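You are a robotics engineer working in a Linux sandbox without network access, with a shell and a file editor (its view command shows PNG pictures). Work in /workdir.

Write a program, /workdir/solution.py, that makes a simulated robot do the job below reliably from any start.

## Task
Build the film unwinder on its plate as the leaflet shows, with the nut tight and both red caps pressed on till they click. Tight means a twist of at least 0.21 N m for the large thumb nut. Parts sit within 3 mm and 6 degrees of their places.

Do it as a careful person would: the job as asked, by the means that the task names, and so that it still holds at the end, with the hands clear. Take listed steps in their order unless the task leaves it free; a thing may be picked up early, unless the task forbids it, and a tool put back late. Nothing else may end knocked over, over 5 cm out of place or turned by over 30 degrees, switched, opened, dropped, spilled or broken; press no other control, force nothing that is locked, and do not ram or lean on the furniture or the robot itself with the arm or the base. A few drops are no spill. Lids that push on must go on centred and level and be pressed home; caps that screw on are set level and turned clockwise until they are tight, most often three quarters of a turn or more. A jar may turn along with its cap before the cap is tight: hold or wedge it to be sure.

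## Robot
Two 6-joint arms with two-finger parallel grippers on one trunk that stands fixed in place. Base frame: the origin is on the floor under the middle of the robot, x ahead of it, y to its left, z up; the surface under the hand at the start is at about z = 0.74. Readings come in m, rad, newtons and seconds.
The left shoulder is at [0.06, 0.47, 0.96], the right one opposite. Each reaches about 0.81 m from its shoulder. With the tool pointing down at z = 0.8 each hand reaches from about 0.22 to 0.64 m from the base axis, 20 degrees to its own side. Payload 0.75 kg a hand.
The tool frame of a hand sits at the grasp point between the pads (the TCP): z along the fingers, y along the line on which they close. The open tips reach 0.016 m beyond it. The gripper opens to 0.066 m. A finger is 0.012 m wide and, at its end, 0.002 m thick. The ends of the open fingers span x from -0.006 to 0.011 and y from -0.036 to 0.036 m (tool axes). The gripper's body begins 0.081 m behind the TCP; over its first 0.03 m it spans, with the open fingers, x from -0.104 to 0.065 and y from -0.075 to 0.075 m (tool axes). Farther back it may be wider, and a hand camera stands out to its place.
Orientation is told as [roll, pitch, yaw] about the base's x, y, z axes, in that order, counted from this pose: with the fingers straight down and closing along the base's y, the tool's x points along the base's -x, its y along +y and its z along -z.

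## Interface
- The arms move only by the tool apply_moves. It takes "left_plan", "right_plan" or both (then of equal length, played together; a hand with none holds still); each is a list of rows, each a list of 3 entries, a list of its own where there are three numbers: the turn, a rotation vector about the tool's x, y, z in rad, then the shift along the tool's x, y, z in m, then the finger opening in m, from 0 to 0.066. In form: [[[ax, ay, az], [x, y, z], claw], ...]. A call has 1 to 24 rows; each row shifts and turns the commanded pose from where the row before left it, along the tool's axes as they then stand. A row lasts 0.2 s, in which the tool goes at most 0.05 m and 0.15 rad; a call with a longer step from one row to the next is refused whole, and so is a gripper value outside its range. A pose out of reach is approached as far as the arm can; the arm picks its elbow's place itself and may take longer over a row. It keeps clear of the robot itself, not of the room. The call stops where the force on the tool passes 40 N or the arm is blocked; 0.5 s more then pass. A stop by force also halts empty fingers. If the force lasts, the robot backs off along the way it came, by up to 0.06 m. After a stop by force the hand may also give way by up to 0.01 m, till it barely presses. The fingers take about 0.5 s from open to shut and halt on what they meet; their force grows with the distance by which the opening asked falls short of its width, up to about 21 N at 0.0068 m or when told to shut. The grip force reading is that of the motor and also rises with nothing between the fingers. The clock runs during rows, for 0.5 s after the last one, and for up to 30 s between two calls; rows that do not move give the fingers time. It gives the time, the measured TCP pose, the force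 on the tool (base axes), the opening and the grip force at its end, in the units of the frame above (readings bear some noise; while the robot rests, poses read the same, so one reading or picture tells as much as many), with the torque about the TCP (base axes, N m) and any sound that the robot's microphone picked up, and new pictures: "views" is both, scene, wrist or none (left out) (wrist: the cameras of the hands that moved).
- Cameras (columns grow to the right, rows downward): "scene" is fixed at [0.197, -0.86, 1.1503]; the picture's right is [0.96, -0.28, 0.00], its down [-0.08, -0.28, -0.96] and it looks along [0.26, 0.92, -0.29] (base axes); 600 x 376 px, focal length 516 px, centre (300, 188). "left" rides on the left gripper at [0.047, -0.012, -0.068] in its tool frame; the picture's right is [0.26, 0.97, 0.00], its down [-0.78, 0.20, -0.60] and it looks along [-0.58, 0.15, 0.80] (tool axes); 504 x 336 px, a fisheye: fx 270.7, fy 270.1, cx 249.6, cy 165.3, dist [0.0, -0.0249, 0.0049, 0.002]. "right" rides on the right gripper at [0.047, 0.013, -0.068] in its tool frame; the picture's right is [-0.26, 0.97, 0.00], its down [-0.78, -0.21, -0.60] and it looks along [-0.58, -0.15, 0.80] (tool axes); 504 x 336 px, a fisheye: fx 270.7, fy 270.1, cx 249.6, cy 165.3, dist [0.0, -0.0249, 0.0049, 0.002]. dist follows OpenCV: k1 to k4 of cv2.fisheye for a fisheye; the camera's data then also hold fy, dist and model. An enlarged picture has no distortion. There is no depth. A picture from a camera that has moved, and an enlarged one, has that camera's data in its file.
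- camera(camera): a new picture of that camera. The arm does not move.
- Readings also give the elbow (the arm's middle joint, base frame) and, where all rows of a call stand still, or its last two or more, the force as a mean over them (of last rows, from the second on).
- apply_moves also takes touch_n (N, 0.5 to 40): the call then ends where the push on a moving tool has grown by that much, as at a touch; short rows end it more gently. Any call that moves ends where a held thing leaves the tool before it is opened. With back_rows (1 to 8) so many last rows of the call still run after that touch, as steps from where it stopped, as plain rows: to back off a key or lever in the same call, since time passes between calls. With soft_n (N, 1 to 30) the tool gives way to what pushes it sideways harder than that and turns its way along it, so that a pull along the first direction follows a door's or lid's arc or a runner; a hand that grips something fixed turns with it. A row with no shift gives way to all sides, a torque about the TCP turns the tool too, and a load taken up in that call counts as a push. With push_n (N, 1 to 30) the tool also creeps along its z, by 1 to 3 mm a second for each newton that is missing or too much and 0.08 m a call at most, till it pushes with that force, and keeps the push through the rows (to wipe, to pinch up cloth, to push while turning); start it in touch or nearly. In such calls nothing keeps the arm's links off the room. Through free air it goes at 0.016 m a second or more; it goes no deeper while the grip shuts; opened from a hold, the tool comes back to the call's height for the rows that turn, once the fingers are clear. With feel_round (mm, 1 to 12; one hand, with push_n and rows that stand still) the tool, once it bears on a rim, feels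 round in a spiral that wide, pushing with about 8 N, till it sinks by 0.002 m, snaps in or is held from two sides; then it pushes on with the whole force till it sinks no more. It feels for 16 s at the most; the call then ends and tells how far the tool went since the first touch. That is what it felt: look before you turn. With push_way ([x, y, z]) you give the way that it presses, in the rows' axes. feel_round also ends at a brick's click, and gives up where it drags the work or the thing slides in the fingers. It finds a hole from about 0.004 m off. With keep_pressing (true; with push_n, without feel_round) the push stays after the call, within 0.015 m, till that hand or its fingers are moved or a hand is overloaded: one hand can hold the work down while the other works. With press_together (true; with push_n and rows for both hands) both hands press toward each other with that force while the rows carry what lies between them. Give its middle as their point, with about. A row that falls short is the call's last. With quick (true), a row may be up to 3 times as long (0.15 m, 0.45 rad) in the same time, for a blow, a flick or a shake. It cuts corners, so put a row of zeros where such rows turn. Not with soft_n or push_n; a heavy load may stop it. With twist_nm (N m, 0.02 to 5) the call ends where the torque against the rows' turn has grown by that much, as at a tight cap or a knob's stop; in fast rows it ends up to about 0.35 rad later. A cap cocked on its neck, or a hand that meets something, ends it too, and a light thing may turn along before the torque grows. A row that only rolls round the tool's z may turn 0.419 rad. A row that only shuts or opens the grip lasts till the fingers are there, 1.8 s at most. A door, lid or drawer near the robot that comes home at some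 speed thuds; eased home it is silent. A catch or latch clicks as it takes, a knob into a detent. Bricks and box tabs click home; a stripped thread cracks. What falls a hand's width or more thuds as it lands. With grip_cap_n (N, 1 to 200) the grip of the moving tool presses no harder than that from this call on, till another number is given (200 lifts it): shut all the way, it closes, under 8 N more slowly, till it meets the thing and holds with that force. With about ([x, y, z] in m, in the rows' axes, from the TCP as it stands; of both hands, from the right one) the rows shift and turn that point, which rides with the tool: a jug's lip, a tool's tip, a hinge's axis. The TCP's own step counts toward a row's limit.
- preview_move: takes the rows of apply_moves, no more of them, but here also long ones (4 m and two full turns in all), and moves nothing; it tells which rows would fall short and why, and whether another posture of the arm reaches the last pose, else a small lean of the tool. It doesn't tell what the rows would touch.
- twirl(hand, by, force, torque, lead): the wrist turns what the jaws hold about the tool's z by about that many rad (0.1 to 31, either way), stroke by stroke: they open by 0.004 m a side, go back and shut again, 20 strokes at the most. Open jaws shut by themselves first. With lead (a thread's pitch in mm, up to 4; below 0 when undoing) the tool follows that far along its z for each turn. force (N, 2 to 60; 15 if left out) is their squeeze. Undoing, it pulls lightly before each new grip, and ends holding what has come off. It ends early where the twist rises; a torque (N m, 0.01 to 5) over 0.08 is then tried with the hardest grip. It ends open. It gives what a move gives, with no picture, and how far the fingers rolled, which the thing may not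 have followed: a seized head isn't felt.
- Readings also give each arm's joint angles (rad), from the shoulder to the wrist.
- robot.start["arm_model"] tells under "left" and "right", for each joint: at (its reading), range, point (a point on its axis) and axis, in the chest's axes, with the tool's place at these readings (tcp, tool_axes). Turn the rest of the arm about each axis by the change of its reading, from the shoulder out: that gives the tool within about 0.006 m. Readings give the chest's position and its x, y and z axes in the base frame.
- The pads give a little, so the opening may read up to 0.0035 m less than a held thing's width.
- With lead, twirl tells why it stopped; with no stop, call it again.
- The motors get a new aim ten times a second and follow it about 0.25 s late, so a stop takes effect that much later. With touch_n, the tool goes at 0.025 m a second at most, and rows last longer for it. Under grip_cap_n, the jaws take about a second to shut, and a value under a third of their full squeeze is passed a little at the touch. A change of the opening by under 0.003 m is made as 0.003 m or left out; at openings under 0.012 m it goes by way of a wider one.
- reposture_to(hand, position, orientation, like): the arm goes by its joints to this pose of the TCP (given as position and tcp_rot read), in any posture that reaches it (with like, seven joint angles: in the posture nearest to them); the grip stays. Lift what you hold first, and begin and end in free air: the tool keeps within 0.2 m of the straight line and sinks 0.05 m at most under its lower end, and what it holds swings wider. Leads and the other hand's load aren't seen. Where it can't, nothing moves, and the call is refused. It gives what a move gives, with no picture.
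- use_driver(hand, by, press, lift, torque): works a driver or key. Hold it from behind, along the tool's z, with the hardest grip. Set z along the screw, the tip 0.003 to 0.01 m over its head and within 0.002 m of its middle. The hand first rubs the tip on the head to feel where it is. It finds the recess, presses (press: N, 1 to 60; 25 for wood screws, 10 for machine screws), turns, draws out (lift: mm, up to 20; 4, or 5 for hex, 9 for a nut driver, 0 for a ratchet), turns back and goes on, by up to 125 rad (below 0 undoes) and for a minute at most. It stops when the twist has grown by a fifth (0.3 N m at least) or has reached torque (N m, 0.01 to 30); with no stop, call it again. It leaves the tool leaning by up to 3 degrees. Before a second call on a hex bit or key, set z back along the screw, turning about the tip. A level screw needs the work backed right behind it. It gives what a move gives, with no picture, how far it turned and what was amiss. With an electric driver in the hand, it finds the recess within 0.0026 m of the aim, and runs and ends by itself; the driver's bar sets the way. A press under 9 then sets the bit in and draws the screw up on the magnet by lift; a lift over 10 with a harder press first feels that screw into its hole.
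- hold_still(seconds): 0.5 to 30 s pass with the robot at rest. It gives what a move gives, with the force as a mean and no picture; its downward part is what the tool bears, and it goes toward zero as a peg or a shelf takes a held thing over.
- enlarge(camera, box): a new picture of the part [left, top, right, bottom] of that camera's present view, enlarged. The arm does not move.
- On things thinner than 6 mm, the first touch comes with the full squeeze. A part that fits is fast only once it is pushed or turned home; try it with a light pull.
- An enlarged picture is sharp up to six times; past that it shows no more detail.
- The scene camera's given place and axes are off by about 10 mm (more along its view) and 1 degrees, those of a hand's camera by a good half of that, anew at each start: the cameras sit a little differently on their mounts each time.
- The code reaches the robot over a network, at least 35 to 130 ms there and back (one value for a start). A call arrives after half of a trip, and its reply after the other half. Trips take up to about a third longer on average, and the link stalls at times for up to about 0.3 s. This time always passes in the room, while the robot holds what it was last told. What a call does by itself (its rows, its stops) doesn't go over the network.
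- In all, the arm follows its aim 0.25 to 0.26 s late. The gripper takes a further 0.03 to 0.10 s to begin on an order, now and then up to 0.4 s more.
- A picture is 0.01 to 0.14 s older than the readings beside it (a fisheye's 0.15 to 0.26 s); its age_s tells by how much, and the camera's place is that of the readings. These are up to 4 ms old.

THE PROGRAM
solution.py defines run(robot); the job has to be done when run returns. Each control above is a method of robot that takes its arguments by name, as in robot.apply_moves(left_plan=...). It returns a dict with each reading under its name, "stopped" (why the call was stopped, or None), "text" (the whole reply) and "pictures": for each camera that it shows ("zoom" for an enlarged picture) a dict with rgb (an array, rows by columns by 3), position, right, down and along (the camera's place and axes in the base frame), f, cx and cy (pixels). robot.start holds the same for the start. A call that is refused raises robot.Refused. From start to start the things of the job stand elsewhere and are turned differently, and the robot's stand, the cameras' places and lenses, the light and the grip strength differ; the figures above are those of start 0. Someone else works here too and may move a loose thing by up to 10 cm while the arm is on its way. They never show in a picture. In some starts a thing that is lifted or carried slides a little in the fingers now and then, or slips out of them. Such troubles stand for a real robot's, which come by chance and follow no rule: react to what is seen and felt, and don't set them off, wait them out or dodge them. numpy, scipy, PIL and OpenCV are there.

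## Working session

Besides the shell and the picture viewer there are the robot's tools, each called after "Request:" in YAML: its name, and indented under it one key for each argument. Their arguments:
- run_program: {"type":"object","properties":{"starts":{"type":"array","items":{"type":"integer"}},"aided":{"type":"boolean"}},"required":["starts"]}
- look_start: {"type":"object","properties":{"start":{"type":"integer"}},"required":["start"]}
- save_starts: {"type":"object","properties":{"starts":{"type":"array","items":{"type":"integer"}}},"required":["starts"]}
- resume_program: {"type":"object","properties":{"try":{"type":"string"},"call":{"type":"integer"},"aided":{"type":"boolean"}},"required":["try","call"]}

Start 0 reads:
clock: 0.0
left_position: [0.3414, 0.0938, 1.038]
left_tcp_rot: [0.01, 0.009, 0.0]
left_wrist_force: [-0.1, 0.9, 0.8]
left_moment: [-0.06, 0.0, 0.03]
left_opening: 0.066
left_grip_force: 0.1
left_joint angles: [0.929, 0.408, 0.0, 1.075, 0.002, 1.672, 0.927]
left_elbow: [0.1639, 0.3313, 1.2119]
right_position: [0.3433, -0.2392, 1.0529]
right_tcp_rot: [-0.006, 0.007, 0.0]
right_wrist_force: [0.1, -0.2, 0.6]
right_moment: [-0.01, 0.02, 0.0]
right_opening: 0.066
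right_grip_force: 0.0
right_joint angles: [0.682, 0.026, 0.0, 1.564, 0.0, 1.562, 0.682]
right_elbow: [0.1119, -0.4269, 1.2578]
chest position: [-0.0, 0.0, 0.96]
chest axes: [[1.0, 0.0004, 0.0], [-0.0004, 1.0, 0.0], [0.0, 0.0, 1.0]]
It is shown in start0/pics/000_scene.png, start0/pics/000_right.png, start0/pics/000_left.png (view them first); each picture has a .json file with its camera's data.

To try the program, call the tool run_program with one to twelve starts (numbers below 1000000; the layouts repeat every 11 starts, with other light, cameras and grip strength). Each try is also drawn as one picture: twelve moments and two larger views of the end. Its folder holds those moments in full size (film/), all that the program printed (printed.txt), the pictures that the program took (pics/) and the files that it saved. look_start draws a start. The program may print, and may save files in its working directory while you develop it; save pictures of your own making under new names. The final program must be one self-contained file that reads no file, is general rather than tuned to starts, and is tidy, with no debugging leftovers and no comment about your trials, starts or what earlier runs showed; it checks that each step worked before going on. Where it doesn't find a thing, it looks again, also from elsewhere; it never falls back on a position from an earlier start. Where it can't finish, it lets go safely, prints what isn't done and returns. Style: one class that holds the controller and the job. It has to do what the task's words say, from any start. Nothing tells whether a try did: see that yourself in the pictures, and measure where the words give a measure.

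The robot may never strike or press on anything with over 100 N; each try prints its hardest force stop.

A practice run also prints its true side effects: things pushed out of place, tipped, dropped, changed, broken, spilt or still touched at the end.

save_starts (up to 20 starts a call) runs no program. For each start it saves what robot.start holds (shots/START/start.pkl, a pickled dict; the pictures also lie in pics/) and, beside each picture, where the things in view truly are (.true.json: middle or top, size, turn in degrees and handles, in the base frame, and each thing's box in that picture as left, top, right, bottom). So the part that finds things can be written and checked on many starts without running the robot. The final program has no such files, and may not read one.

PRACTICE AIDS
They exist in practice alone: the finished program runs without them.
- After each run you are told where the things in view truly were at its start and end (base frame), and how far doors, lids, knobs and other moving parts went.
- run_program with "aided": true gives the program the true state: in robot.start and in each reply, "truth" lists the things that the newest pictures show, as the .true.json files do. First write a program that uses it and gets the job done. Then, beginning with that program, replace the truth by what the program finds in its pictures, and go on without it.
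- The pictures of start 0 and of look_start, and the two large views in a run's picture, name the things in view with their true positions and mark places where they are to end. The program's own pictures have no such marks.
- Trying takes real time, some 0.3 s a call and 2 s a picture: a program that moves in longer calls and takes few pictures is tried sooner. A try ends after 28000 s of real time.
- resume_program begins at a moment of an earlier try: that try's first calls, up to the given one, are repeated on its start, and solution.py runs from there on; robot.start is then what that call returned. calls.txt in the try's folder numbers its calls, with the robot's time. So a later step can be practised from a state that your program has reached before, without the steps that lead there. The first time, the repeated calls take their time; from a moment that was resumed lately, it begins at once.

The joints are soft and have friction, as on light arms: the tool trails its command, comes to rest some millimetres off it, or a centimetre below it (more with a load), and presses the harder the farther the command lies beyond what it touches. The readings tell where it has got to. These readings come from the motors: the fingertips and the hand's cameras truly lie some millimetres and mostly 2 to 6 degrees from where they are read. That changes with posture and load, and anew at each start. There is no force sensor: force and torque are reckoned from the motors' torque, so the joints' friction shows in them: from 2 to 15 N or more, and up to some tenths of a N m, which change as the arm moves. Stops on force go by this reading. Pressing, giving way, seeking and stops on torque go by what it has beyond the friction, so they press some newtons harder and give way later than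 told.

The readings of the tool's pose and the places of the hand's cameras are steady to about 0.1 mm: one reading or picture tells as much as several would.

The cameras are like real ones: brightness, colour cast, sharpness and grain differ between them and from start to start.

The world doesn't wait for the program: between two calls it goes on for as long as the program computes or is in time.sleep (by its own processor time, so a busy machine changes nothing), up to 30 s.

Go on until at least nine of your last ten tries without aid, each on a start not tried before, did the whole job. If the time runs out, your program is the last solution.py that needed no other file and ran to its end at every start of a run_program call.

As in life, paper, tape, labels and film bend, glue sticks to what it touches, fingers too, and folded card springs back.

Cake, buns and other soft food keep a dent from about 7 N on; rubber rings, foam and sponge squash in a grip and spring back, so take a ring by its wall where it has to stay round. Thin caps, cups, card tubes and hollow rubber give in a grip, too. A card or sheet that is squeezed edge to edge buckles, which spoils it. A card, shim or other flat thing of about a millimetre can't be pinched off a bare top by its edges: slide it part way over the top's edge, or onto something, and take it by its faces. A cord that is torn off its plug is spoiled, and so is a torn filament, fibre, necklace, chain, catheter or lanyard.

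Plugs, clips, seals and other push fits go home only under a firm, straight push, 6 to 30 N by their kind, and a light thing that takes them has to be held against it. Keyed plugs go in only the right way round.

```bash
cd /workdir && ls -laR . | head -50 && cat start0/pics/*.json && nproc && free -g && python3 -c "import cv2, scipy, numpy; print(cv2.__version__, scipy.__version__, numpy.__version__)"
```

```text
.:
total 16
drwxr-xr-x  4 agent agent 4096 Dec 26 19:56 .
drwxr-xr-x 22 root  root  4096 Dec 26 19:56 ..
drwxr-xr-x  2 agent agent 4096 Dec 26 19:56 pics
drwxr-xr-x  3 agent agent 4096 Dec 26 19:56 start0

./pics:
total 8
drwxr-xr-x 2 agent agent 4096 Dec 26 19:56 .
drwxr-xr-x 4 agent agent 4096 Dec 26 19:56 ..

./start0:
total 12
drwxr-xr-x 3 agent agent 4096 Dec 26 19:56 .
drwxr-xr-x 4 agent agent 4096 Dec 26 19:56 ..
drwxr-xr-x 2 agent agent 4096 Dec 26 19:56 pics

./start0/pics:
total 912
drwxr-xr-x 2 agent agent   4096 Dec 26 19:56 .
drwxr-xr-x 3 agent agent   4096 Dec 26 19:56 ..
-rw-r--r-- 1 agent agent    265 Jan  1  1970 000_left.json
-rw-r--r-- 1 agent agent 256744 Jan  1  1970 000_left.png
-rw-r--r-- 1 agent agent    270 Jan  1  1970 000_right.json
-rw-r--r-- 1 agent agent 267130 Jan  1  1970 000_right.png
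-rw-r--r-- 1 agent agent    194 Jan  1  1970 000_scene.json
-rw-r--r-- 1 agent agent 384784 Jan  1  1970 000_scene.png
{"position": [0.2942, 0.0801, 1.107], "right": [-0.2563, 0.9665, 0.0115], "down": [0.7808, 0.2, 0.5919], "along": [0.5697, 0.1607, -0.806], "f": 270.7, "cx": 249.6, "cy": 165.3, "fy": 270.1, "dist": [0.0, -0.0249, 0.0049, 0.002], "model": "fisheye", "age_s": 0.235}{"position": [0.2965, -0.2268, 1.121], "right": [0.2554, 0.9668, -0.0082], "down": [0.7802, -0.201, 0.5923], "along": [0.571, -0.1577, -0.8056], "f": 270.7, "cx": 249.6, "cy": 165.3, "fy": 270.1, "dist": [0.0, -0.0249, 0.0049, 0.002], "model": "fisheye", "age_s": 0.193}{"position": [0.197, -0.86, 1.1503], "right": [0.961, -0.2767, 0.0], "down": [-0.0816, -0.2835, -0.9555], "along": [0.2644, 0.9182, -0.295], "f": 516.5, "cx": 300.0, "cy": 188.0, "age_s": 0.123}2
               total        used        free      shared  buff/cache   available
Mem:               3           0           3           0           0           3
Swap:              0           0           0
4.12.0 1.16.1 2.3.5
```

View /workdir/start0/pics/000_scene.png

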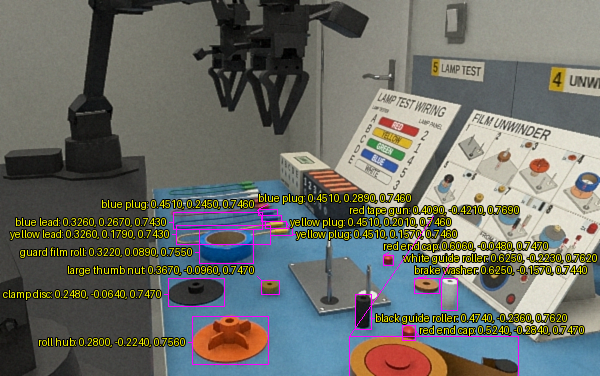

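View /workdir/start0/pics/000_right.png

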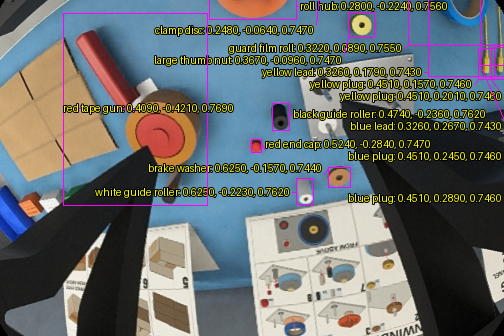

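View /workdir/start0/pics/000_left.png

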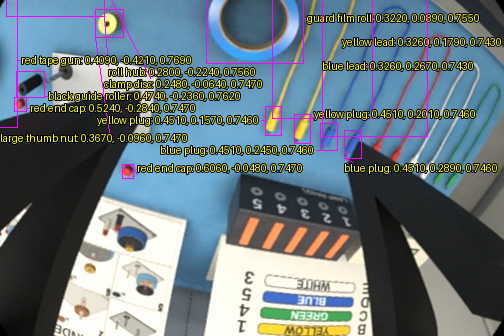

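Request:
save_starts:
  starts: [0,1,2,3,4,5,6,7,8,9,10]

```text
shots/0: start.pkl, pics/000_scene.true.json, pics/000_right.true.json, pics/000_left.true.json
shots/1: start.pkl, pics/000_scene.true.json, pics/000_right.true.json, pics/000_left.true.json
shots/2: start.pkl, pics/000_scene.true.json, pics/000_right.true.json, pics/000_left.true.json
shots/3: start.pkl, pics/000_scene.true.json, pics/000_right.true.json, pics/000_left.true.json
shots/4: start.pkl, pics/000_scene.true.json, pics/000_right.true.json, pics/000_left.true.json
shots/5: start.pkl, pics/000_scene.true.json, pics/000_right.true.json, pics/000_left.true.json
shots/6: start.pkl, pics/000_scene.true.json, pics/000_right.true.json, pics/000_left.true.json
shots/7: start.pkl, pics/000_scene.true.json, pics/000_right.true.json, pics/000_left.true.json
shots/8: start.pkl, pics/000_scene.true.json, pics/000_right.true.json, pics/000_left.true.json
shots/9: start.pkl, pics/000_scene.true.json, pics/000_right.true.json, pics/000_left.true.json
shots/10: start.pkl, pics/000_scene.true.json, pics/000_right.true.json, pics/000_left.true.json
```

```bash
cd /workdir && cat > solution.py <<'EOF'
import numpy as np
def run(robot):
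    print({k:v for k,v in robot.start.items() if k!='pictures'})
    r=robot.enlarge(camera='scene', box=[400,100,600,320])
    print(r['text'])
    print({k:v for k,v in r.items() if k!='pictures'})
    r=robot.enlarge(camera='scene', box=[440,110,540,200])
    r=robot.enlarge(camera='scene', box=[500,120,600,220])
    r=robot.enlarge(camera='scene', box=[420,190,530,290])
    r=robot.enlarge(camera='scene', box=[280,230,420,340])
    r=robot.enlarge(camera='scene', box=[160,220,300,370])
    r=robot.enlarge(camera='right', box=[240,200,400,336])
    r=robot.enlarge(camera='left', box=[40,180,200,336])
    print([a for a in dir(robot)])
EOF
```

```text
(no output)
```

Request:
run_program:
  starts: [0]
  aided: true

```text
start 0: the program ran to its end; ended at 1 s after 8 calls; force stops 0; side effects: none; picture: runs/002_start0/film.png
truly, at the start (base frame, m): brake washer middle [0.625, -0.157, 0.744], turned 161.0 degrees; roll hub middle [0.28, -0.224, 0.756], turned -105.0 degrees; guard film roll middle [0.322, 0.089, 0.755], turned -88.0 degrees; clamp disc middle [0.248, -0.064, 0.747], turned -46.0 degrees; black guide roller middle [0.474, -0.236, 0.762], turned -136.0 degrees; white guide roller middle [0.625, -0.223, 0.762], turned -103.0 degrees; large thumb nut middle [0.367, -0.096, 0.747], turned 87.0 degrees; red end cap middle [0.524, -0.284, 0.747], turned -118.0 degrees; red end cap middle [0.606, -0.048, 0.747], turned -147.0 degrees; yellow lead middle [0.326, 0.179, 0.743]; yellow plug middle [0.451, 0.157, 0.746], turned 90.0 degrees; yellow plug middle [0.451, 0.201, 0.746], turned 90.0 degrees; blue lead middle [0.326, 0.267, 0.743]; red tape gun middle [0.409, -0.421, 0.769], turned 10.0 degrees; blue plug middle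 [0.451, 0.245, 0.746], turned 90.0 degrees; blue plug middle [0.451, 0.289, 0.746], turned 90.0 degrees
truly, at the end (base frame, m): brake washer middle [0.625, -0.157, 0.744], turned 161.0 degrees; roll hub middle [0.28, -0.224, 0.756], turned -105.0 degrees; guard film roll middle [0.322, 0.089, 0.755], turned -88.0 degrees; clamp disc middle [0.248, -0.064, 0.747], turned -46.0 degrees; black guide roller middle [0.474, -0.236, 0.762], turned -136.0 degrees; white guide roller middle [0.625, -0.223, 0.762], turned -103.0 degrees; large thumb nut middle [0.367, -0.096, 0.747], turned 87.0 degrees; red end cap middle [0.524, -0.284, 0.747], turned -118.0 degrees; red end cap middle [0.606, -0.048, 0.747], turned -147.0 degrees; yellow lead middle [0.326, 0.179, 0.743]; yellow plug middle [0.451, 0.157, 0.746], turned 90.0 degrees; yellow plug middle [0.451, 0.201, 0.746], turned 90.0 degrees; blue lead middle [0.326, 0.267, 0.743]; red tape gun middle [0.409, -0.421, 0.769], turned 10.0 degrees; blue plug middle [0.451, 0.245, 0.746], turned 90.0 degrees; blue plug middle [0.451, 0.289, 0.746], turned 90.0 degrees
, 'yaw': -88.0, 'tilt': 0, 'foot_top_z': [0.74, 0.77]}, {'name': 'clamp disc', 'centre': [0.248, -0.064, 0.747], 'size': [0.092, 0.092, 0.015], 'yaw': -46.0, 'tilt': 0, 'foot_top_z': [0.74, 0.755]}, {'name': 'black guide roller', 'centre': [0.474, -0.236, 0.762], 'size': [0.022, 0.022, 0.044], 'yaw': -136.0, 'tilt': 0, 'foot_top_z': [0.74, 0.784]}, {'name': 'white guide roller', 'centre': [0.625, -0.223, 0.762], 'size': [0.022, 0.022, 0.044], 'yaw': -103.0, 'tilt': 0, 'foot_top_z': [0.74, 0.784]}, {'name': 'large thumb nut', 'centre': [0.367, -0.096, 0.747], 'size': [0.03, 0.03, 0.014], 'yaw': 87.0, 'tilt': 0, 'foot_top_z': [0.74, 0.754]}, {'name': 'red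 end cap', 'centre': [0.524, -0.284, 0.747], 'size': [0.018, 0.018, 0.015], 'yaw': -118.0, 'tilt': 0, 'foot_top_z': [0.74, 0.755]}, {'name': 'red end cap', 'centre': [0.606, -0.048, 0.747], 'size': [0.018, 0.018, 0.015], 'yaw': -147.0, 'tilt': 0, 'foot_top_z': [0.74, 0.755]}, {'name': 'yellow lead', 'centre': [0.326, 0.179, 0.743], 'corners': [[0.238, 0.192, 0.742], [0.239, 0.161, 0.742], [0.429, 0.157, 0.746], [0.429, 0.201, 0.746]], 'top_z': 0.746}, {'name': 'yellow plug', 'centre': [0.451, 0.157, 0.746], 'size': [0.012, 0.012, 0.048], 'yaw': 90.0, 'tilt': 90, 'foot_top_z': [0.74, 0.752]}, {'name': 'yellow plug', 'centre': [0.451, 0.201, 0.746], 'size': [0.012, 0.012, 0.048], 'yaw': 90.0, 'tilt': 90, 'foot_top_z': [0.74, 0.752]}, {'name': 'blue lead', 'centre': [0.326, 0.267, 0.743], 'corners': [[0.238, 0.286, 0.742], [0.241, 0.251, 0.742], [0.429, 0.245, 0.746], [0.429, 0.289, 0.746]], 'top_z': 0.746}, {'name': 'red tape gun', 'centre': [0.409, -0.421, 0.769], 'size': [0.307, 0.125, 0.058], 'yaw': 10.0, 'tilt': 0, 'foot_top_z': [0.74, 0.798], 'handles': [[0.32, -0.454, 0.769]]}, {'name': 'blue plug', 'centre': [0.451, 0.245, 0.746], 'size': [0.012, 0.012, 0.048], 'yaw': 90.0, 'tilt': 90, 'foot_top_z': [0.74, 0.752]}, {'name': 'blue plug', 'centre': [0.451, 0.289, 0.746], 'size': [0.012, 0.012, 0.048], 'yaw': 90.0, 'tilt': 90, 'foot_top_z': [0.74, 0.752]}]}
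['Refused', '__class__', '__delattr__', '__dict__', '__dir__', '__doc__', '__eq__', '__firstlineno__', '__format__', '__ge__', '__getattr__', '__getattribute__', '__getstate__', '__gt__', '__hash__', '__init__', '__init_subclass__', '__le__', '__lt__', '__module__', '__ne__', '__new__', '__reduce__', '__reduce_ex__', '__repr__', '__setattr__', '__sizeof__', '__static_attributes__', '__str__', '__subclasshook__', '__weakref__', '_answer', '_n', 'start']
```

```bash
cd /workdir && ls -R runs/002_start0 && cut -c1-6000 runs/002_start0/printed.txt | head -40; cat runs/002_start0/calls.txt
```

```text
runs/002_start0:
calls.txt
film
film.png
pics
printed.txt
solution.py

runs/002_start0/film:
00_0s.png
01_0s.png
02_0s.png
03_0s.png
04_0s.png
05_0s.png
06_1s.png
07_1s.png
08_1s.png
09_1s.png
10_1s.png
11_1s.png

runs/002_start0/pics:
000_left.json
000_left.png
000_right.json
000_right.png
000_scene.json
000_scene.png
001_zoom.json
001_zoom.png
002_zoom.json
002_zoom.png
003_zoom.json
003_zoom.png
004_zoom.json
004_zoom.png
005_zoom.json
005_zoom.png
006_zoom.json
006_zoom.png
007_zoom.json
007_zoom.png
008_zoom.json
008_zoom.png
{'stopped': None, 'text': 'clock: 0.0\nleft_position: [0.3414, 0.0938, 1.038]\nleft_tcp_rot: [0.01, 0.009, 0.0]\nleft_wrist_force: [-0.1, 0.9, 0.8]\nleft_moment: [-0.06, 0.0, 0.03]\nleft_opening: 0.066\nleft_grip_force: 0.1\nleft_joint angles: [0.929, 0.408, 0.0, 1.075, 0.002, 1.672, 0.927]\nleft_elbow: [0.1639, 0.3313, 1.2119]\nright_position: [0.3433, -0.2392, 1.0529]\nright_tcp_rot: [-0.006, 0.007, 0.0]\nright_wrist_force: [0.1, -0.2, 0.6]\nright_moment: [-0.01, 0.02, 0.0]\nright_opening: 0.066\nright_grip_force: 0.0\nright_joint angles: [0.682, 0.026, 0.0, 1.564, 0.0, 1.562, 0.682]\nright_elbow: [0.1119, -0.4269, 1.2578]\nchest position: [-0.0, 0.0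, 0.96]\nchest axes: [[1.0, 0.0004, 0.0], [-0.0004, 1.0, 0.0], [0.0, 0.0, 1.0]]', 'clock': 0.0, 'left_position': [0.3414, 0.0938, 1.038], 'left_tcp_rot': [0.01, 0.009, 0.0], 'left_wrist_force': [-0.1, 0.9, 0.8], 'left_moment': [-0.06, 0.0, 0.03], 'left_opening': 0.066, 'left_grip_force': 0.1, 'left_joint angles': [0.929, 0.408, 0.0, 1.075, 0.002, 1.672, 0.927], 'left_elbow': [0.1639, 0.3313, 1.2119], 'right_position': [0.3433, -0.2392, 1.0529], 'right_tcp_rot': [-0.006, 0.007, 0.0], 'right_wrist_force': [0.1, -0.2, 0.6], 'right_moment': [-0.01, 0.02, 0.0], 'right_opening': 0.066, 'right_grip_force': 0.0, 'right_joint angles': [0.682, 0.026, 0.0, 1.564, 0.0, 1.562, 0.682], 'right_elbow': [0.1119, -0.4269, 1.2578], 'chest position': [-0.0, 0.0, 0.96], 'chest axes': [[1.0, 0.0004, 0.0], [-0.0004, 1.0, 0.0], [0.0, 0.0, 1.0]], 'truth': [{'name': 'brake washer', 'centre': [0.625, -0.157, 0.744], 'size': [0.04, 0.04, 0.008], 'yaw': 161.0, 'tilt': 0, 'foot_top_z': [0.74, 0.748]}, {'name': 'roll hub', 'centre': [0.28, -0.224, 0.756], 'size': [0.104, 0.104, 0.032], 'yaw': -105.0, 'tilt': 0, 'foot_top_z': [0.74, 0.772]}, {'name': 'guard film roll', 'centre': [0.322, 0.089, 0.755], 'size': [0.104, 0.104, 0.03], 'yaw': -88.0, 'tilt': 0, 'foot_top_z': [0.74, 0.77]}, {'name': 'clamp disc', 'centre': [0.248, -0.064, 0.747], 'size': [0.092, 0.092, 0.015], 'yaw': -46.0, 'tilt': 0, 'foot_top_z': [0.74, 0.755]}, {'name': 'black guide roller', 'centre': [0.474, -0.236, 0.762], 'size': [0.022, 0.022, 0.044], 'yaw': -136.0, 'tilt': 0, 'foot_top_z': [0.74, 0.784]}, {'name': 'white guide roller', 'centre': [0.625, -0.223, 0.762], 'size': [0.022, 0.022, 0.044], 'yaw': -103.0, 'tilt': 0, 'foot_top_z': [0.74, 0.784]}, {'name': 'large thumb nut', 'centre': [0.367, -0.096, 0.747], 'size': [0.03, 0.03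, 0.014], 'yaw': 87.0, 'tilt': 0, 'foot_top_z': [0.74, 0.754]}, {'name': 'red end cap', 'centre': [0.524, -0.284, 0.747], 'size': [0.018, 0.018, 0.015], 'yaw': -118.0, 'tilt': 0, 'foot_top_z': [0.74, 0.755]}, {'name': 'red end cap', 'centre': [0.606, -0.048, 0.747], 'size': [0.018, 0.018, 0.015], 'yaw': -147.0, 'tilt': 0, 'foot_top_z': [0.74, 0.755]}, {'name': 'yellow lead', 'centre': [0.326, 0.179, 0.743], 'corners': [[0.238, 0.192, 0.742], [0.239, 0.161, 0.742], [0.429, 0.157, 0.746], [0.429, 0.201, 0.746]], 'top_z': 0.746}, {'name': 'yellow plug', 'centre': [0.451, 0.157, 0.746], 'size': [0.012, 0.012, 0.048], 'yaw': 90.0, 'tilt': 90, 'foot_top_z': [0.74, 0.752]}, {'name': 'yellow plug', 'centre': [0.451, 0.201, 0.746], 'size': [0.012, 0.012, 0.048], 'yaw': 90.0, 'tilt': 90, 'foot_top_z': [0.74, 0.752]}, {'name': 'blue lead', 'centre': [0.326, 0.267, 0.743], 'corners': [[0.238, 0.286, 0.742], [0.241, 0.251, 0.742], [0.429, 0.245, 0.746], [0.429, 0.289, 0.746]], 'top_z': 0.746}, {'name': 'red tape gun', 'centre': [0.409, -0.421, 0.769], 'size': [0.307, 0.125, 0.058], 'yaw': 10.0, 'tilt': 0, 'foot_top_z': [0.74, 0.798], 'handles': [[0.32, -0.454, 0.769]]}, {'name': 'blue plug', 'centre': [0.451, 0.245, 0.746], 'size': [0.012, 0.012, 0.048], 'yaw': 90.0, 'tilt': 90, 'foot_top_z': [0.74, 0.752]}, {'name': 'blue plug', 'centre': [0.451, 0.289, 0.746], 'size': [0.012, 0.012, 0.048], 'yaw': 90.0, 'tilt': 90, 'foot_top_z': [0.74, 0.752]}], 'arm_model': {'left': {'at': [0.92782, 0.40841, 0.0, 1.07565, 0.00157, 1.67185, 0.92625], 'range': [[-3.05433, 3.05433], [-1.81514, 1.22173], [0.0, 0.0], [0.03491, 3.10669], [-3.05433, 3.05433], [-1.8326, 2.19911], [-3.05433, 3.05433]], 'point': [[0.06, 0.47, -0.048], [0.06, 0.47, 0.0], [0.06, 0.47, 0.0], [0.1642, 0.3309, 0.2517], [0.2837,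 0.1714, 0.269], [0.3434, 0.0917, 0.2776], [0.3424, 0.0928, 0.1729]], 'axis': [[0.0, 0.0, -1.0], [0.8003, 0.5996, 0.0], [0.0, 0.0, 0.0], [0.8003, 0.5996, 0.0], [-0.5973, 0.7973, -0.0865], [0.8004, 0.5995, -0.0015], [0.0098, -0.0106, 0.9999]], 'slides': [False, False, False, False, False, False, False], 'tcp': [0.3415, 0.0938, 0.0779], 'tool_axes': [[-1.0, 0.0009, 0.009], [0.001, 0.9999, 0.0105], [-0.009, 0.0106, -0.9999]]}, 'right': {'at': [0.68295, 0.02583, 0.0, 1.56434, 0.0007, 1.56137, 0.68312], 'range': [[-3.05433, 3.05433], [-1.81514, 1.22173], [0.0, 0.0], [0.03491, 3.10669], [-3.05433, 3.05433], [-1.8326, 2.19911], [-3.05433, 3.05433]], 'point': [[0.06, -0.47, -0.0481], [0.06, -0.47, 0.0], [0.06, -0.47, 0.0], [0.1122, -0.4275, 0.2984], [0.2673, -0.3013, 0.2945], [0.3449, -0.2382, 0.2925], [0.344, -0.2388, 0.1878]], 'axis': [[0.0, 0.0, 1.0], [-0.6311, 0.7757, 0.0], [0.0, 0.0, 0.0], [-0.6311, 0.7757, 0.0], [0.7756, 0.631, -0.0194], [-0.6311, 0.7757, 0.0007], [-0.0082, -0.0058, -1.0]], 'slides': [False, False, False, False, False, False, False], 'tcp': [0.3433, -0.2394, 0.0928], 'tool_axes': [[-1.0, 0.0009, 0.0074], [0.0009, 1.0, -0.0058], [-0.0074, -0.0058, -1.0]]}}}
1.71 times; it has an f, cx and cy of its own
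{'stopped': None, 'text': '1.71 times; it has an f, cx and cy of its own', '1.71 times; it has an f, cx and cy of its own': '', 'truth': [{'name': 'brake washer', 'centre': [0.625, -0.157, 0.744], 'size': [0.04, 0.04, 0.008], 'yaw': 161.0, 'tilt': 0, 'foot_top_z': [0.74, 0.748]}, {'name': 'roll hub', 'centre': [0.28, -0.224, 0.756], 'size': [0.104, 0.104, 0.032], 'yaw': -105.0, 'tilt': 0, 'foot_top_z': [0.74, 0.772]}, {'name': 'guard film roll', 'centre': [0.322, 0.089, 0.755], 'size': [0.104, 0.104, 0.03], 'yaw': -88.0, 'tilt': 0, 'foot_top_z': [0.74, 0.77]}, {'name': 'clamp disc', 'centre': [0.248, -0.064, 0.747], 'size': [0.092, 0.092, 0.015], 'yaw': -46.0, 'tilt': 0, 'foot_top_z': [0.74, 0.755]}, {'name': 'black guide roller', 'centre': [0.474, -0.236, 0.762], 'size': [0.022, 0.022, 0.044], 'yaw': -136.0, 'tilt': 0, 'foot_top_z': [0.74, 0.784]}, {'name': 'white guide roller', 'centre': [0.625, -0.223, 0.762], 'size': [0.022, 0.022, 0.044], 'yaw': -103.0, 'tilt': 0, 'foot_top_z': [0.74, 0.784]}, {'name': 'large thumb nut', 'centre': [0.367, -0.096, 0.747], 'size': [0.03, 0.03, 0.014], 'yaw': 87.0, 'tilt': 0, 'foot_top_z': [0.74, 0.754]}, {'name': 'red end cap', 'centre': [0.524, -0.284, 0.747], 'size': [0.018, 0.018, 0.015], 'yaw': -118.0, 'tilt': 0, 'foot_top_z': [0.74, 0.755]}, {'name': 'red end cap', 'centre': [0.606, -0.048, 0.747], 'size': [0.018, 0.018, 0.015], 'yaw': -147.0, 'tilt': 0, 'foot_top_z': [0.74, 0.755]}, {'name': 'yellow lead', 'centre': [0.326, 0.179, 0.743], 'corners': [[0.238, 0.192, 0.742], [0.239, 0.161, 0.742], [0.429, 0.157, 0.746], [0.429, 0.201, 0.746]], 'top_z': 0.746}, {'name': 'yellow plug', 'centre': [0.451, 0.157, 0.746], 'size': [0.012, 0.012, 0.048], 'yaw': 90.0, 'tilt': 90, 'foot_top_z': [0.74, 0.752]}, {'name': 'yellow plug', 'centre':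 [0.451, 0.201, 0.746], 'size': [0.012, 0.012, 0.048], 'yaw': 90.0, 'tilt': 90, 'foot_top_z': [0.74, 0.752]}, {'name': 'blue lead', 'centre': [0.326, 0.267, 0.743], 'corners': [[0.238, 0.286, 0.742], [0.241, 0.251, 0.742], [0.429, 0.245, 0.746], [0.429, 0.289, 0.746]], 'top_z': 0.746}, {'name': 'red tape gun', 'centre': [0.409, -0.421, 0.769], 'size': [0.307, 0.125, 0.058], 'yaw': 10.0, 'tilt': 0, 'foot_top_z': [0.74, 0.798], 'handles': [[0.32, -0.454, 0.769]]}, {'name': 'blue plug', 'centre': [0.451, 0.245, 0.746], 'size': [0.012, 0.012, 0.048], 'yaw': 90.0, 'tilt': 90, 'foot_top_z': [0.74, 0.752]}, {'name': 'blue plug', 'centre': [0.451, 0.289, 0.746], 'size': [0.012, 0.012, 0.048], 'yaw': 90.0, 'tilt': 90, 'foot_top_z': [0.74, 0.752]}]}
['Refused', '__class__', '__delattr__', '__dict__', '__dir__', '__doc__', '__eq__', '__firstlineno__', '__format__', '__ge__', '__getattr__', '__getattribute__', '__getstate__', '__gt__', '__hash__', '__init__', '__init_subclass__', '__le__', '__lt__', '__module__', '__ne__', '__new__', '__reduce__', '__reduce_ex__', '__repr__', '__setattr__', '__sizeof__', '__static_attributes__', '__str__', '__subclasshook__', '__weakref__', '_answer', '_n', 'start']
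1 0.1 s enlarge
2 0.2 s enlarge
3 0.2 s enlarge
4 0.3 s enlarge
5 0.5 s enlarge
6 0.6 s enlarge
7 0.7 s enlarge
8 0.7 s enlarge
```

View /workdir/runs/002_start0/film.png

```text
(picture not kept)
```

```bash
cd /workdir && python3 -c "
from PIL import Image
import glob
for f in sorted(glob.glob('runs/002_start0/pics/*zoom.png')): print(f, Image.open(f).size)
"; cat runs/002_start0/pics/001_zoom.json; echo; cat runs/002_start0/pics/007_zoom.json
```

```text
runs/002_start0/pics/001_zoom.png (600, 376)
runs/002_start0/pics/002_zoom.png (600, 376)
runs/002_start0/pics/003_zoom.png (600, 376)
runs/002_start0/pics/004_zoom.png (600, 376)
runs/002_start0/pics/005_zoom.png (600, 376)
runs/002_start0/pics/006_zoom.png (600, 376)
runs/002_start0/pics/007_zoom.png (504, 504)
runs/002_start0/pics/008_zoom.png (504, 504)
{"position": [0.197, -0.86, 1.1503], "right": [0.961, -0.2767, 0.0], "down": [-0.0816, -0.2835, -0.9555], "along": [0.2644, 0.9182, -0.295], "f": 882.8, "cx": 87.3, "cy": 150.4, "age_s": 0.126}
{"position": [0.2963, -0.2268, 1.1211], "right": [0.2558, 0.9667, -0.0074], "down": [0.7807, -0.202, 0.5914], "along": [0.5702, -0.1571, -0.8063], "f": 634.8, "cx": 26.1, "cy": -60.9, "age_s": 0.179}
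```

View /workdir/runs/002_start0/pics/002_zoom.png

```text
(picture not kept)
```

View /workdir/runs/002_start0/pics/005_zoom.png

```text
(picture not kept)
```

View /workdir/runs/002_start0/pics/006_zoom.png

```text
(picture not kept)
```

View /workdir/runs/002_start0/pics/007_zoom.png

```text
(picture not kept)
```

```bash
cd /workdir && ls shots/1 shots/1/pics && cat > mont.py <<'EOF'
import sys, numpy as np
from PIL import Image, ImageDraw
def mont(files, out, cols=3, scale=1.0, labels=None):
    ims=[Image.open(f).convert('RGB') if isinstance(f,str) else Image.fromarray(f) for f in files]
    ims=[i.resize((int(i.width*scale),int(i.height*scale)),Image.LANCZOS) for i in ims]
    w=max(i.width for i in ims);h=max(i.height for i in ims)
    rows=(len(ims)+cols-1)//cols
    M=Image.new('RGB',(w*cols,h*rows))
    d=ImageDraw.Draw(M)
    for k,i in enumerate(ims):
        M.paste(i,((k%cols)*w,(k//cols)*h))
        l=labels[k] if labels else (files[k][-28:] if isinstance(files[k],str) else str(k))
        d.text(((k%cols)*w+2,(k//cols)*h+2),l,fill=(255,255,0))
    M.save(out)
if __name__=='__main__':
    mont(sys.argv[4:],sys.argv[1],int(sys.argv[2]),float(sys.argv[3]))
EOF
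mkdir -p v; python3 mont.py v/a.png 3 1 shots/{0,1,2,3,4,5}/pics/000_scene.png;  python3 mont.py v/b.png 3 1 shots/{6,7,8,9,10}/pics/000_scene.png
python3 - <<'EOF'
import pickle, json
for s in range(11):
    d=pickle.load(open(f'/workdir/shots/{s}/start.pkl','rb'))
    print(s,d['left_position'],d['right_position'],d['chest position'],d['chest axes'][0], d['pictures']['scene']['position'], d['pictures']['scene']['along'], d['pictures']['scene']['f'], d['arm_model']['left']['point'][1], d['pictures']['left']['f'])
    T={}
    for c in ['scene','left','right']:
        j=json.load(open(f'/workdir/shots/{s}/pics/000_{c}.true.json'))
        if s==0 and c=='scene': print(str(j)[:600])
        for t in (j if isinstance(j,list) else j['things']):
            T[(t['name'],tuple(t['centre']))]=t
    for k,t in sorted(T.items()):
        if any(w in k[0] for w in ['lead','plug']): continue
        print('    ',k[0],t['centre'],t.get('size'),t.get('tilt'))
EOF
```

```text
shots/1:
pics
start.pkl

shots/1/pics:
000_left.json
000_left.png
000_left.true.json
000_right.json
000_right.png
000_right.true.json
000_scene.json
000_scene.png
000_scene.true.json
0 [0.3414, 0.0938, 1.038] [0.3433, -0.2392, 1.0529] [-0.0, 0.0, 0.96] [1.0, 0.0004, 0.0] [ 0.197  -0.86    1.1503] [ 0.2644  0.9182 -0.295 ] 516.5 [0.06, 0.47, 0.0] 270.7
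{'time_s': 0.0, 'things': [{'name': 'brake washer', 'centre': [0.625, -0.157, 0.744], 'size': [0.04, 0.04, 0.008], 'yaw': 161.0, 'tilt': 0, 'foot_top_z': [0.74, 0.748], 'box': [414, 278, 439, 293]}, {'name': 'roll hub', 'centre': [0.28, -0.224, 0.756], 'size': [0.104, 0.104, 0.032], 'yaw': -105.0, 'tilt': 0, 'foot_top_z': [0.74, 0.772], 'box': [192, 316, 268, 364]}, {'name': 'guard film roll', 'centre': [0.322, 0.089, 0.755], 'size': [0.104, 0.104, 0.03], 'yaw': -88.0, 'tilt': 0, 'foot_top_z': [0.74, 0.77], 'box': [199, 229, 253, 263]}, {'name': 'clamp disc', 'centre': [0.248, -0.064, 0.747], 
     black guide roller [0.474, -0.236, 0.762] [0.022, 0.022, 0.044] 0
     brake washer [0.625, -0.157, 0.744] [0.04, 0.04, 0.008] 0
     clamp disc [0.248, -0.064, 0.747] [0.092, 0.092, 0.015] 0
     guard film roll [0.322, 0.089, 0.755] [0.104, 0.104, 0.03] 0
     large thumb nut [0.367, -0.096, 0.747] [0.03, 0.03, 0.014] 0
     red end cap [0.524, -0.284, 0.747] [0.018, 0.018, 0.015] 0
     red end cap [0.606, -0.048, 0.747] [0.018, 0.018, 0.015] 0
     red tape gun [0.409, -0.421, 0.769] [0.307, 0.125, 0.058] 0
     roll hub [0.28, -0.224, 0.756] [0.104, 0.104, 0.032] 0
     white guide roller [0.625, -0.223, 0.762] [0.022, 0.022, 0.044] 0
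1 [0.4005, 0.2769, 1.0544] [0.3377, -0.1066, 0.9807] [0.0001, 0.0, 0.9598] [1.0, 0.0004, 0.0] [0.0172 0.7194 1.1921] [ 0.5207 -0.7551 -0.3984] 516.5 [0.06, 0.47, 0.0] 270.7
     black guide roller [0.515, -0.081, 0.762] [0.022, 0.022, 0.044] 0
     brake washer [0.605, 0.219, 0.744] [0.04, 0.04, 0.008] 0
     clamp disc [0.326, 0.041, 0.747] [0.092, 0.092, 0.015] 0
     guard film roll [0.386, 0.209, 0.755] [0.104, 0.104, 0.03] 0
     large thumb nut [0.412, 0.061, 0.747] [0.03, 0.03, 0.014] 0
     red end cap [0.442, -0.051, 0.747] [0.018, 0.018, 0.015] 0
     red end cap [0.63, 0.088, 0.747] [0.018, 0.018, 0.015] 0
     red tape gun [0.459, -0.271, 0.769] [0.307, 0.125, 0.058] 0
     roll hub [0.314, -0.094, 0.756] [0.104, 0.104, 0.032] 0
     white guide roller [0.587, -0.133, 0.762] [0.022, 0.022, 0.044] 0
2 [0.2877, 0.0405, 1.0633] [0.3918, -0.2948, 1.0026] [0.0001, 0.0, 0.96] [1.0, 0.0, 0.0] [-0.1392  0.49    1.2255] [ 0.5771 -0.6829 -0.4479] 516.5 [0.06, 0.47, 0.0] 270.7
     black guide roller [0.344, -0.154, 0.762] [0.022, 0.022, 0.044] 0
     brake washer [0.302, -0.053, 0.744] [0.04, 0.04, 0.008] 0
     brown carton left top flap [0.43, -0.585, 0.748] None None
     brown carton left wall [0.355, -0.585, 0.748] None None
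     clamp disc [0.507, 0.069, 0.747] [0.092, 0.092, 0.015] 0
     guard film roll [0.334, 0.071, 0.755] [0.104, 0.104, 0.03] 0
     large thumb nut [0.514, -0.272, 0.747] [0.03, 0.03, 0.014] 0
     red end cap [0.587, -0.117, 0.747] [0.018, 0.018, 0.015] 0
     red end cap [0.616, -0.184, 0.747] [0.018, 0.018, 0.015] 0
     red tape gun [0.409, -0.421, 0.769] [0.307, 0.125, 0.058] 0
     roll hub [0.318, -0.261, 0.756] [0.104, 0.104, 0.032] 0
     white guide roller [0.369, -0.097, 0.762] [0.022, 0.022, 0.044] 0
3 [0.3397, 0.0996, 0.9802] [0.3548, -0.2217, 1.0411] [0.0001, 0.0, 0.9599] [1.0, 0.0004, 0.0] [0.1383 1.0233 1.2625] [ 0.2576 -0.9158 -0.3081] 516.5 [0.06, 0.47, 0.0] 270.7
     black guide roller [0.466, -0.212, 0.762] [0.022, 0.022, 0.044] 0
     brake washer [0.608, -0.057, 0.744] [0.04, 0.04, 0.008] 0
     clamp disc [0.291, -0.048, 0.747] [0.092, 0.092, 0.015] 0
     guard film roll [0.321, 0.086, 0.755] [0.104, 0.104, 0.03] 0
     large thumb nut [0.592, -0.167, 0.747] [0.03, 0.03, 0.014] 0
     red end cap [0.507, 0.143, 0.747] [0.018, 0.018, 0.015] 0
     red end cap [0.55, 0.15, 0.747] [0.018, 0.018, 0.015] 0
     red tape gun [0.409, -0.371, 0.769] [0.307, 0.125, 0.058] 0
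     roll hub [0.324, -0.199, 0.756] [0.104, 0.104, 0.032] 0
     white guide roller [0.606, -0.289, 0.762] [0.022, 0.022, 0.044] 0
4 [0.3536, 0.0173, 0.9789] [0.4314, -0.4054, 1.0576] [-0.0002, 0.0002, 0.96] [1.0, 0.0, 0.0] [ 0.1136 -0.9183  1.231 ] [ 0.241   0.8947 -0.376 ] 516.5 [0.06, 0.47, 0.0] 270.7
     black guide roller [0.594, -0.138, 0.762] [0.022, 0.022, 0.044] 0
     brake washer [0.214, -0.134, 0.744] [0.04, 0.04, 0.008] 0
     clamp disc [0.318, -0.136, 0.747] [0.092, 0.092, 0.015] 0
     guard film roll [0.315, 0.017, 0.755] [0.104, 0.104, 0.03] 0
     large thumb nut [0.601, -0.224, 0.747] [0.03, 0.03, 0.014] 0
     red end cap [0.556, -0.323, 0.747] [0.018, 0.018, 0.015] 0
     red end cap [0.595, -0.346, 0.747] [0.018, 0.018, 0.015] 0
     red tape gun [0.409, -0.471, 0.769] [0.307, 0.125, 0.058] 0
     roll hub [0.311, -0.288, 0.756] [0.104, 0.104, 0.032] 0
     white guide roller [0.431, -0.008, 0.762] [0.022, 0.022, 0.044] 0
5 [0.333, 0.1194, 0.9802] [0.364, -0.2062, 1.0067] [-0.0, -0.0001, 0.9599] [1.0, 0.0, 0.0] [-0.077  -1.0541  1.392 ] [ 0.368   0.8285 -0.4222] 516.5 [0.06, 0.47, 0.0] 270.7
     black guide roller [0.321, -0.008, 0.762] [0.022, 0.022, 0.044] 0
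     brake washer [0.537, 0.033, 0.744] [0.04, 0.04, 0.008] 0
     clamp disc [0.278, -0.118, 0.747] [0.092, 0.092, 0.015] 0
     guard film roll [0.323, 0.079, 0.755] [0.104, 0.104, 0.03] 0
     large thumb nut [0.583, -0.062, 0.747] [0.03, 0.03, 0.014] 0
     red end cap [0.394, -0.083, 0.747] [0.018, 0.018, 0.015] 0
     red end cap [0.409, -0.269, 0.747] [0.018, 0.018, 0.015] 0
     red tape gun [0.409, -0.421, 0.769] [0.307, 0.125, 0.058] 0
     roll hub [0.281, -0.255, 0.756] [0.104, 0.104, 0.032] 0
     white guide roller [0.484, -0.299, 0.762] [0.022, 0.022, 0.044] 0
6 [0.287, 0.0403, 1.0385] [0.4219, -0.3357, 1.0367] [0.0, 0.0001, 0.9598] [1.0, 0.0, 0.0] [ 0.262  -0.9253  1.1226] [ 0.188   0.9373 -0.2936] 516.5 [0.06, 0.47, 0.0] 270.7
     black guide roller [0.562, 0.002, 0.762] [0.022, 0.022, 0.044] 0
     brake washer [0.445, -0.154, 0.744] [0.04, 0.04, 0.008] 0
     clamp disc [0.333, -0.137, 0.747] [0.092, 0.092, 0.015] 0
     guard film roll [0.314, 0.02, 0.755] [0.104, 0.104, 0.03] 0
     large thumb nut [0.649, -0.236, 0.747] [0.03, 0.03, 0.014] 0
     red end cap [0.434, -0.232, 0.747] [0.018, 0.018, 0.015] 0
     red end cap [0.62, -0.18, 0.747] [0.018, 0.018, 0.015] 0
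     red tape gun [0.459, -0.471, 0.769] [0.307, 0.125, 0.058] 0
     roll hub [0.335, -0.287, 0.756] [0.104, 0.104, 0.032] 0
     white guide roller [0.442, -0.335, 0.762] [0.022, 0.022, 0.044] 0
7 [0.4192, 0.3322, 1.0426] [0.3434, -0.0858, 0.9799] [0.0, 0.0, 0.9601] [1.0, 0.0, 0.0] [0.1723 0.8626 1.1814] [ 0.2294 -0.9041 -0.3605] 516.5 [0.06, 0.47, 0.0] 270.7
     black guide roller [0.464, 0.167, 0.762] [0.022, 0.022, 0.044] 0
     brake washer [0.555, 0.226, 0.744] [0.04, 0.04, 0.008] 0
     clamp disc [0.365, 0.028, 0.747] [0.092, 0.092, 0.015] 0
     guard film roll [0.339, 0.222, 0.755] [0.104, 0.104, 0.03] 0
     large thumb nut [0.624, 0.106, 0.747] [0.03, 0.03, 0.014] 0
     red end cap [0.404, -0.065, 0.747] [0.018, 0.018, 0.015] 0
     red end cap [0.479, -0.116, 0.747] [0.018, 0.018, 0.015] 0
     red tape gun [0.459, -0.271, 0.769] [0.307, 0.125, 0.058] 0
     roll hub [0.322, -0.11, 0.756] [0.104, 0.104, 0.032] 0
     white guide roller [0.563, -0.122, 0.762] [0.022, 0.022, 0.044] 0
8 [0.286, 0.05, 1.0521] [0.4171, -0.3453, 1.0772] [-0.0001, 0.0, 0.9599] [1.0, 0.0, 0.0] [0.1718 0.613  1.1667] [ 0.2336 -0.9109 -0.3401] 506.2 [0.06, 0.47, 0.0] 270.7
     black guide roller [0.578, -0.254, 0.762] [0.022, 0.022, 0.044] 0
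     brake washer [0.44, -0.259, 0.744] [0.04, 0.04, 0.008] 0
     brown carton left top flap [0.43, -0.585, 0.748] None None
     clamp disc [0.279, -0.119, 0.747] [0.092, 0.092, 0.015] 0
     guard film roll [0.315, 0.035, 0.755] [0.104, 0.104, 0.03] 0
     large thumb nut [0.614, -0.179, 0.747] [0.03, 0.03, 0.014] 0
     red end cap [0.597, -0.089, 0.747] [0.018, 0.018, 0.015] 0
     red end cap [0.603, 0.061, 0.747] [0.018, 0.018, 0.015] 0
     red tape gun [0.409, -0.421, 0.769] [0.307, 0.125, 0.058] 0
     roll hub [0.333, -0.249, 0.756] [0.104, 0.104, 0.032] 0
     white guide roller [0.52, 0.03, 0.762] [0.022, 0.022, 0.044] 0
9 [0.3179, 0.1558, 1.0293] [0.3849, -0.1629, 0.9811] [0.0001, -0.0, 0.9599] [1.0, 0.0004, 0.0] [ 0.1625 -0.8136  1.1456] [ 0.2863  0.912  -0.2936] 516.5 [0.06, 0.47, 0.0] 270.7
     black guide roller [0.485, 0.09, 0.762] [0.022, 0.022, 0.044] 0
     brake washer [0.424, 0.032, 0.744] [0.04, 0.04, 0.008] 0
     clamp disc [0.361, -0.072, 0.747] [0.092, 0.092, 0.015] 0
     guard film roll [0.327, 0.106, 0.755] [0.104, 0.104, 0.03] 0
     large thumb nut [0.52, 0.16, 0.747] [0.03, 0.03, 0.014] 0
     red end cap [0.437, 0.128, 0.747] [0.018, 0.018, 0.015] 0
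     red end cap [0.554, -0.215, 0.747] [0.018, 0.018, 0.015] 0
     red tape gun [0.459, -0.371, 0.769] [0.307, 0.125, 0.058] 0
     roll hub [0.324, -0.214, 0.756] [0.104, 0.104, 0.032] 0
     unwinder leaflet [0.741, -0.111, 0.873] [0.42, 0.193, 0.265] 0
     white guide roller [0.473, -0.221, 0.762] [0.022, 0.022, 0.044] 0
10 [0.3402, 0.0982, 0.9796] [0.3833, -0.2727, 1.0627] [-0.0001, -0.0, 0.9599] [1.0, 0.0, 0.0] [0.1675 0.6934 1.0682] [ 0.2424 -0.948  -0.2063] 516.5 [0.06, 0.47, 0.0] 270.7
     black guide roller [0.505, -0.245, 0.762] [0.022, 0.022, 0.044] 0
     brake washer [0.648, -0.139, 0.744] [0.04, 0.04, 0.008] 0
     clamp disc [0.41, -0.114, 0.747] [0.092, 0.092, 0.015] 0
     guard film roll [0.306, 0.059, 0.755] [0.104, 0.104, 0.03] 0
     large thumb nut [0.469, 0.017, 0.747] [0.03, 0.03, 0.014] 0
     red end cap [0.319, -0.09, 0.747] [0.018, 0.018, 0.015] 0
     red end cap [0.421, 0.08, 0.747] [0.018, 0.018, 0.015] 0
     red tape gun [0.459, -0.421, 0.769] [0.307, 0.125, 0.058] 0
     roll hub [0.372, -0.259, 0.756] [0.104, 0.104, 0.032] 0
     white guide roller [0.272, -0.209, 0.762] [0.022, 0.022, 0.044] 0
```

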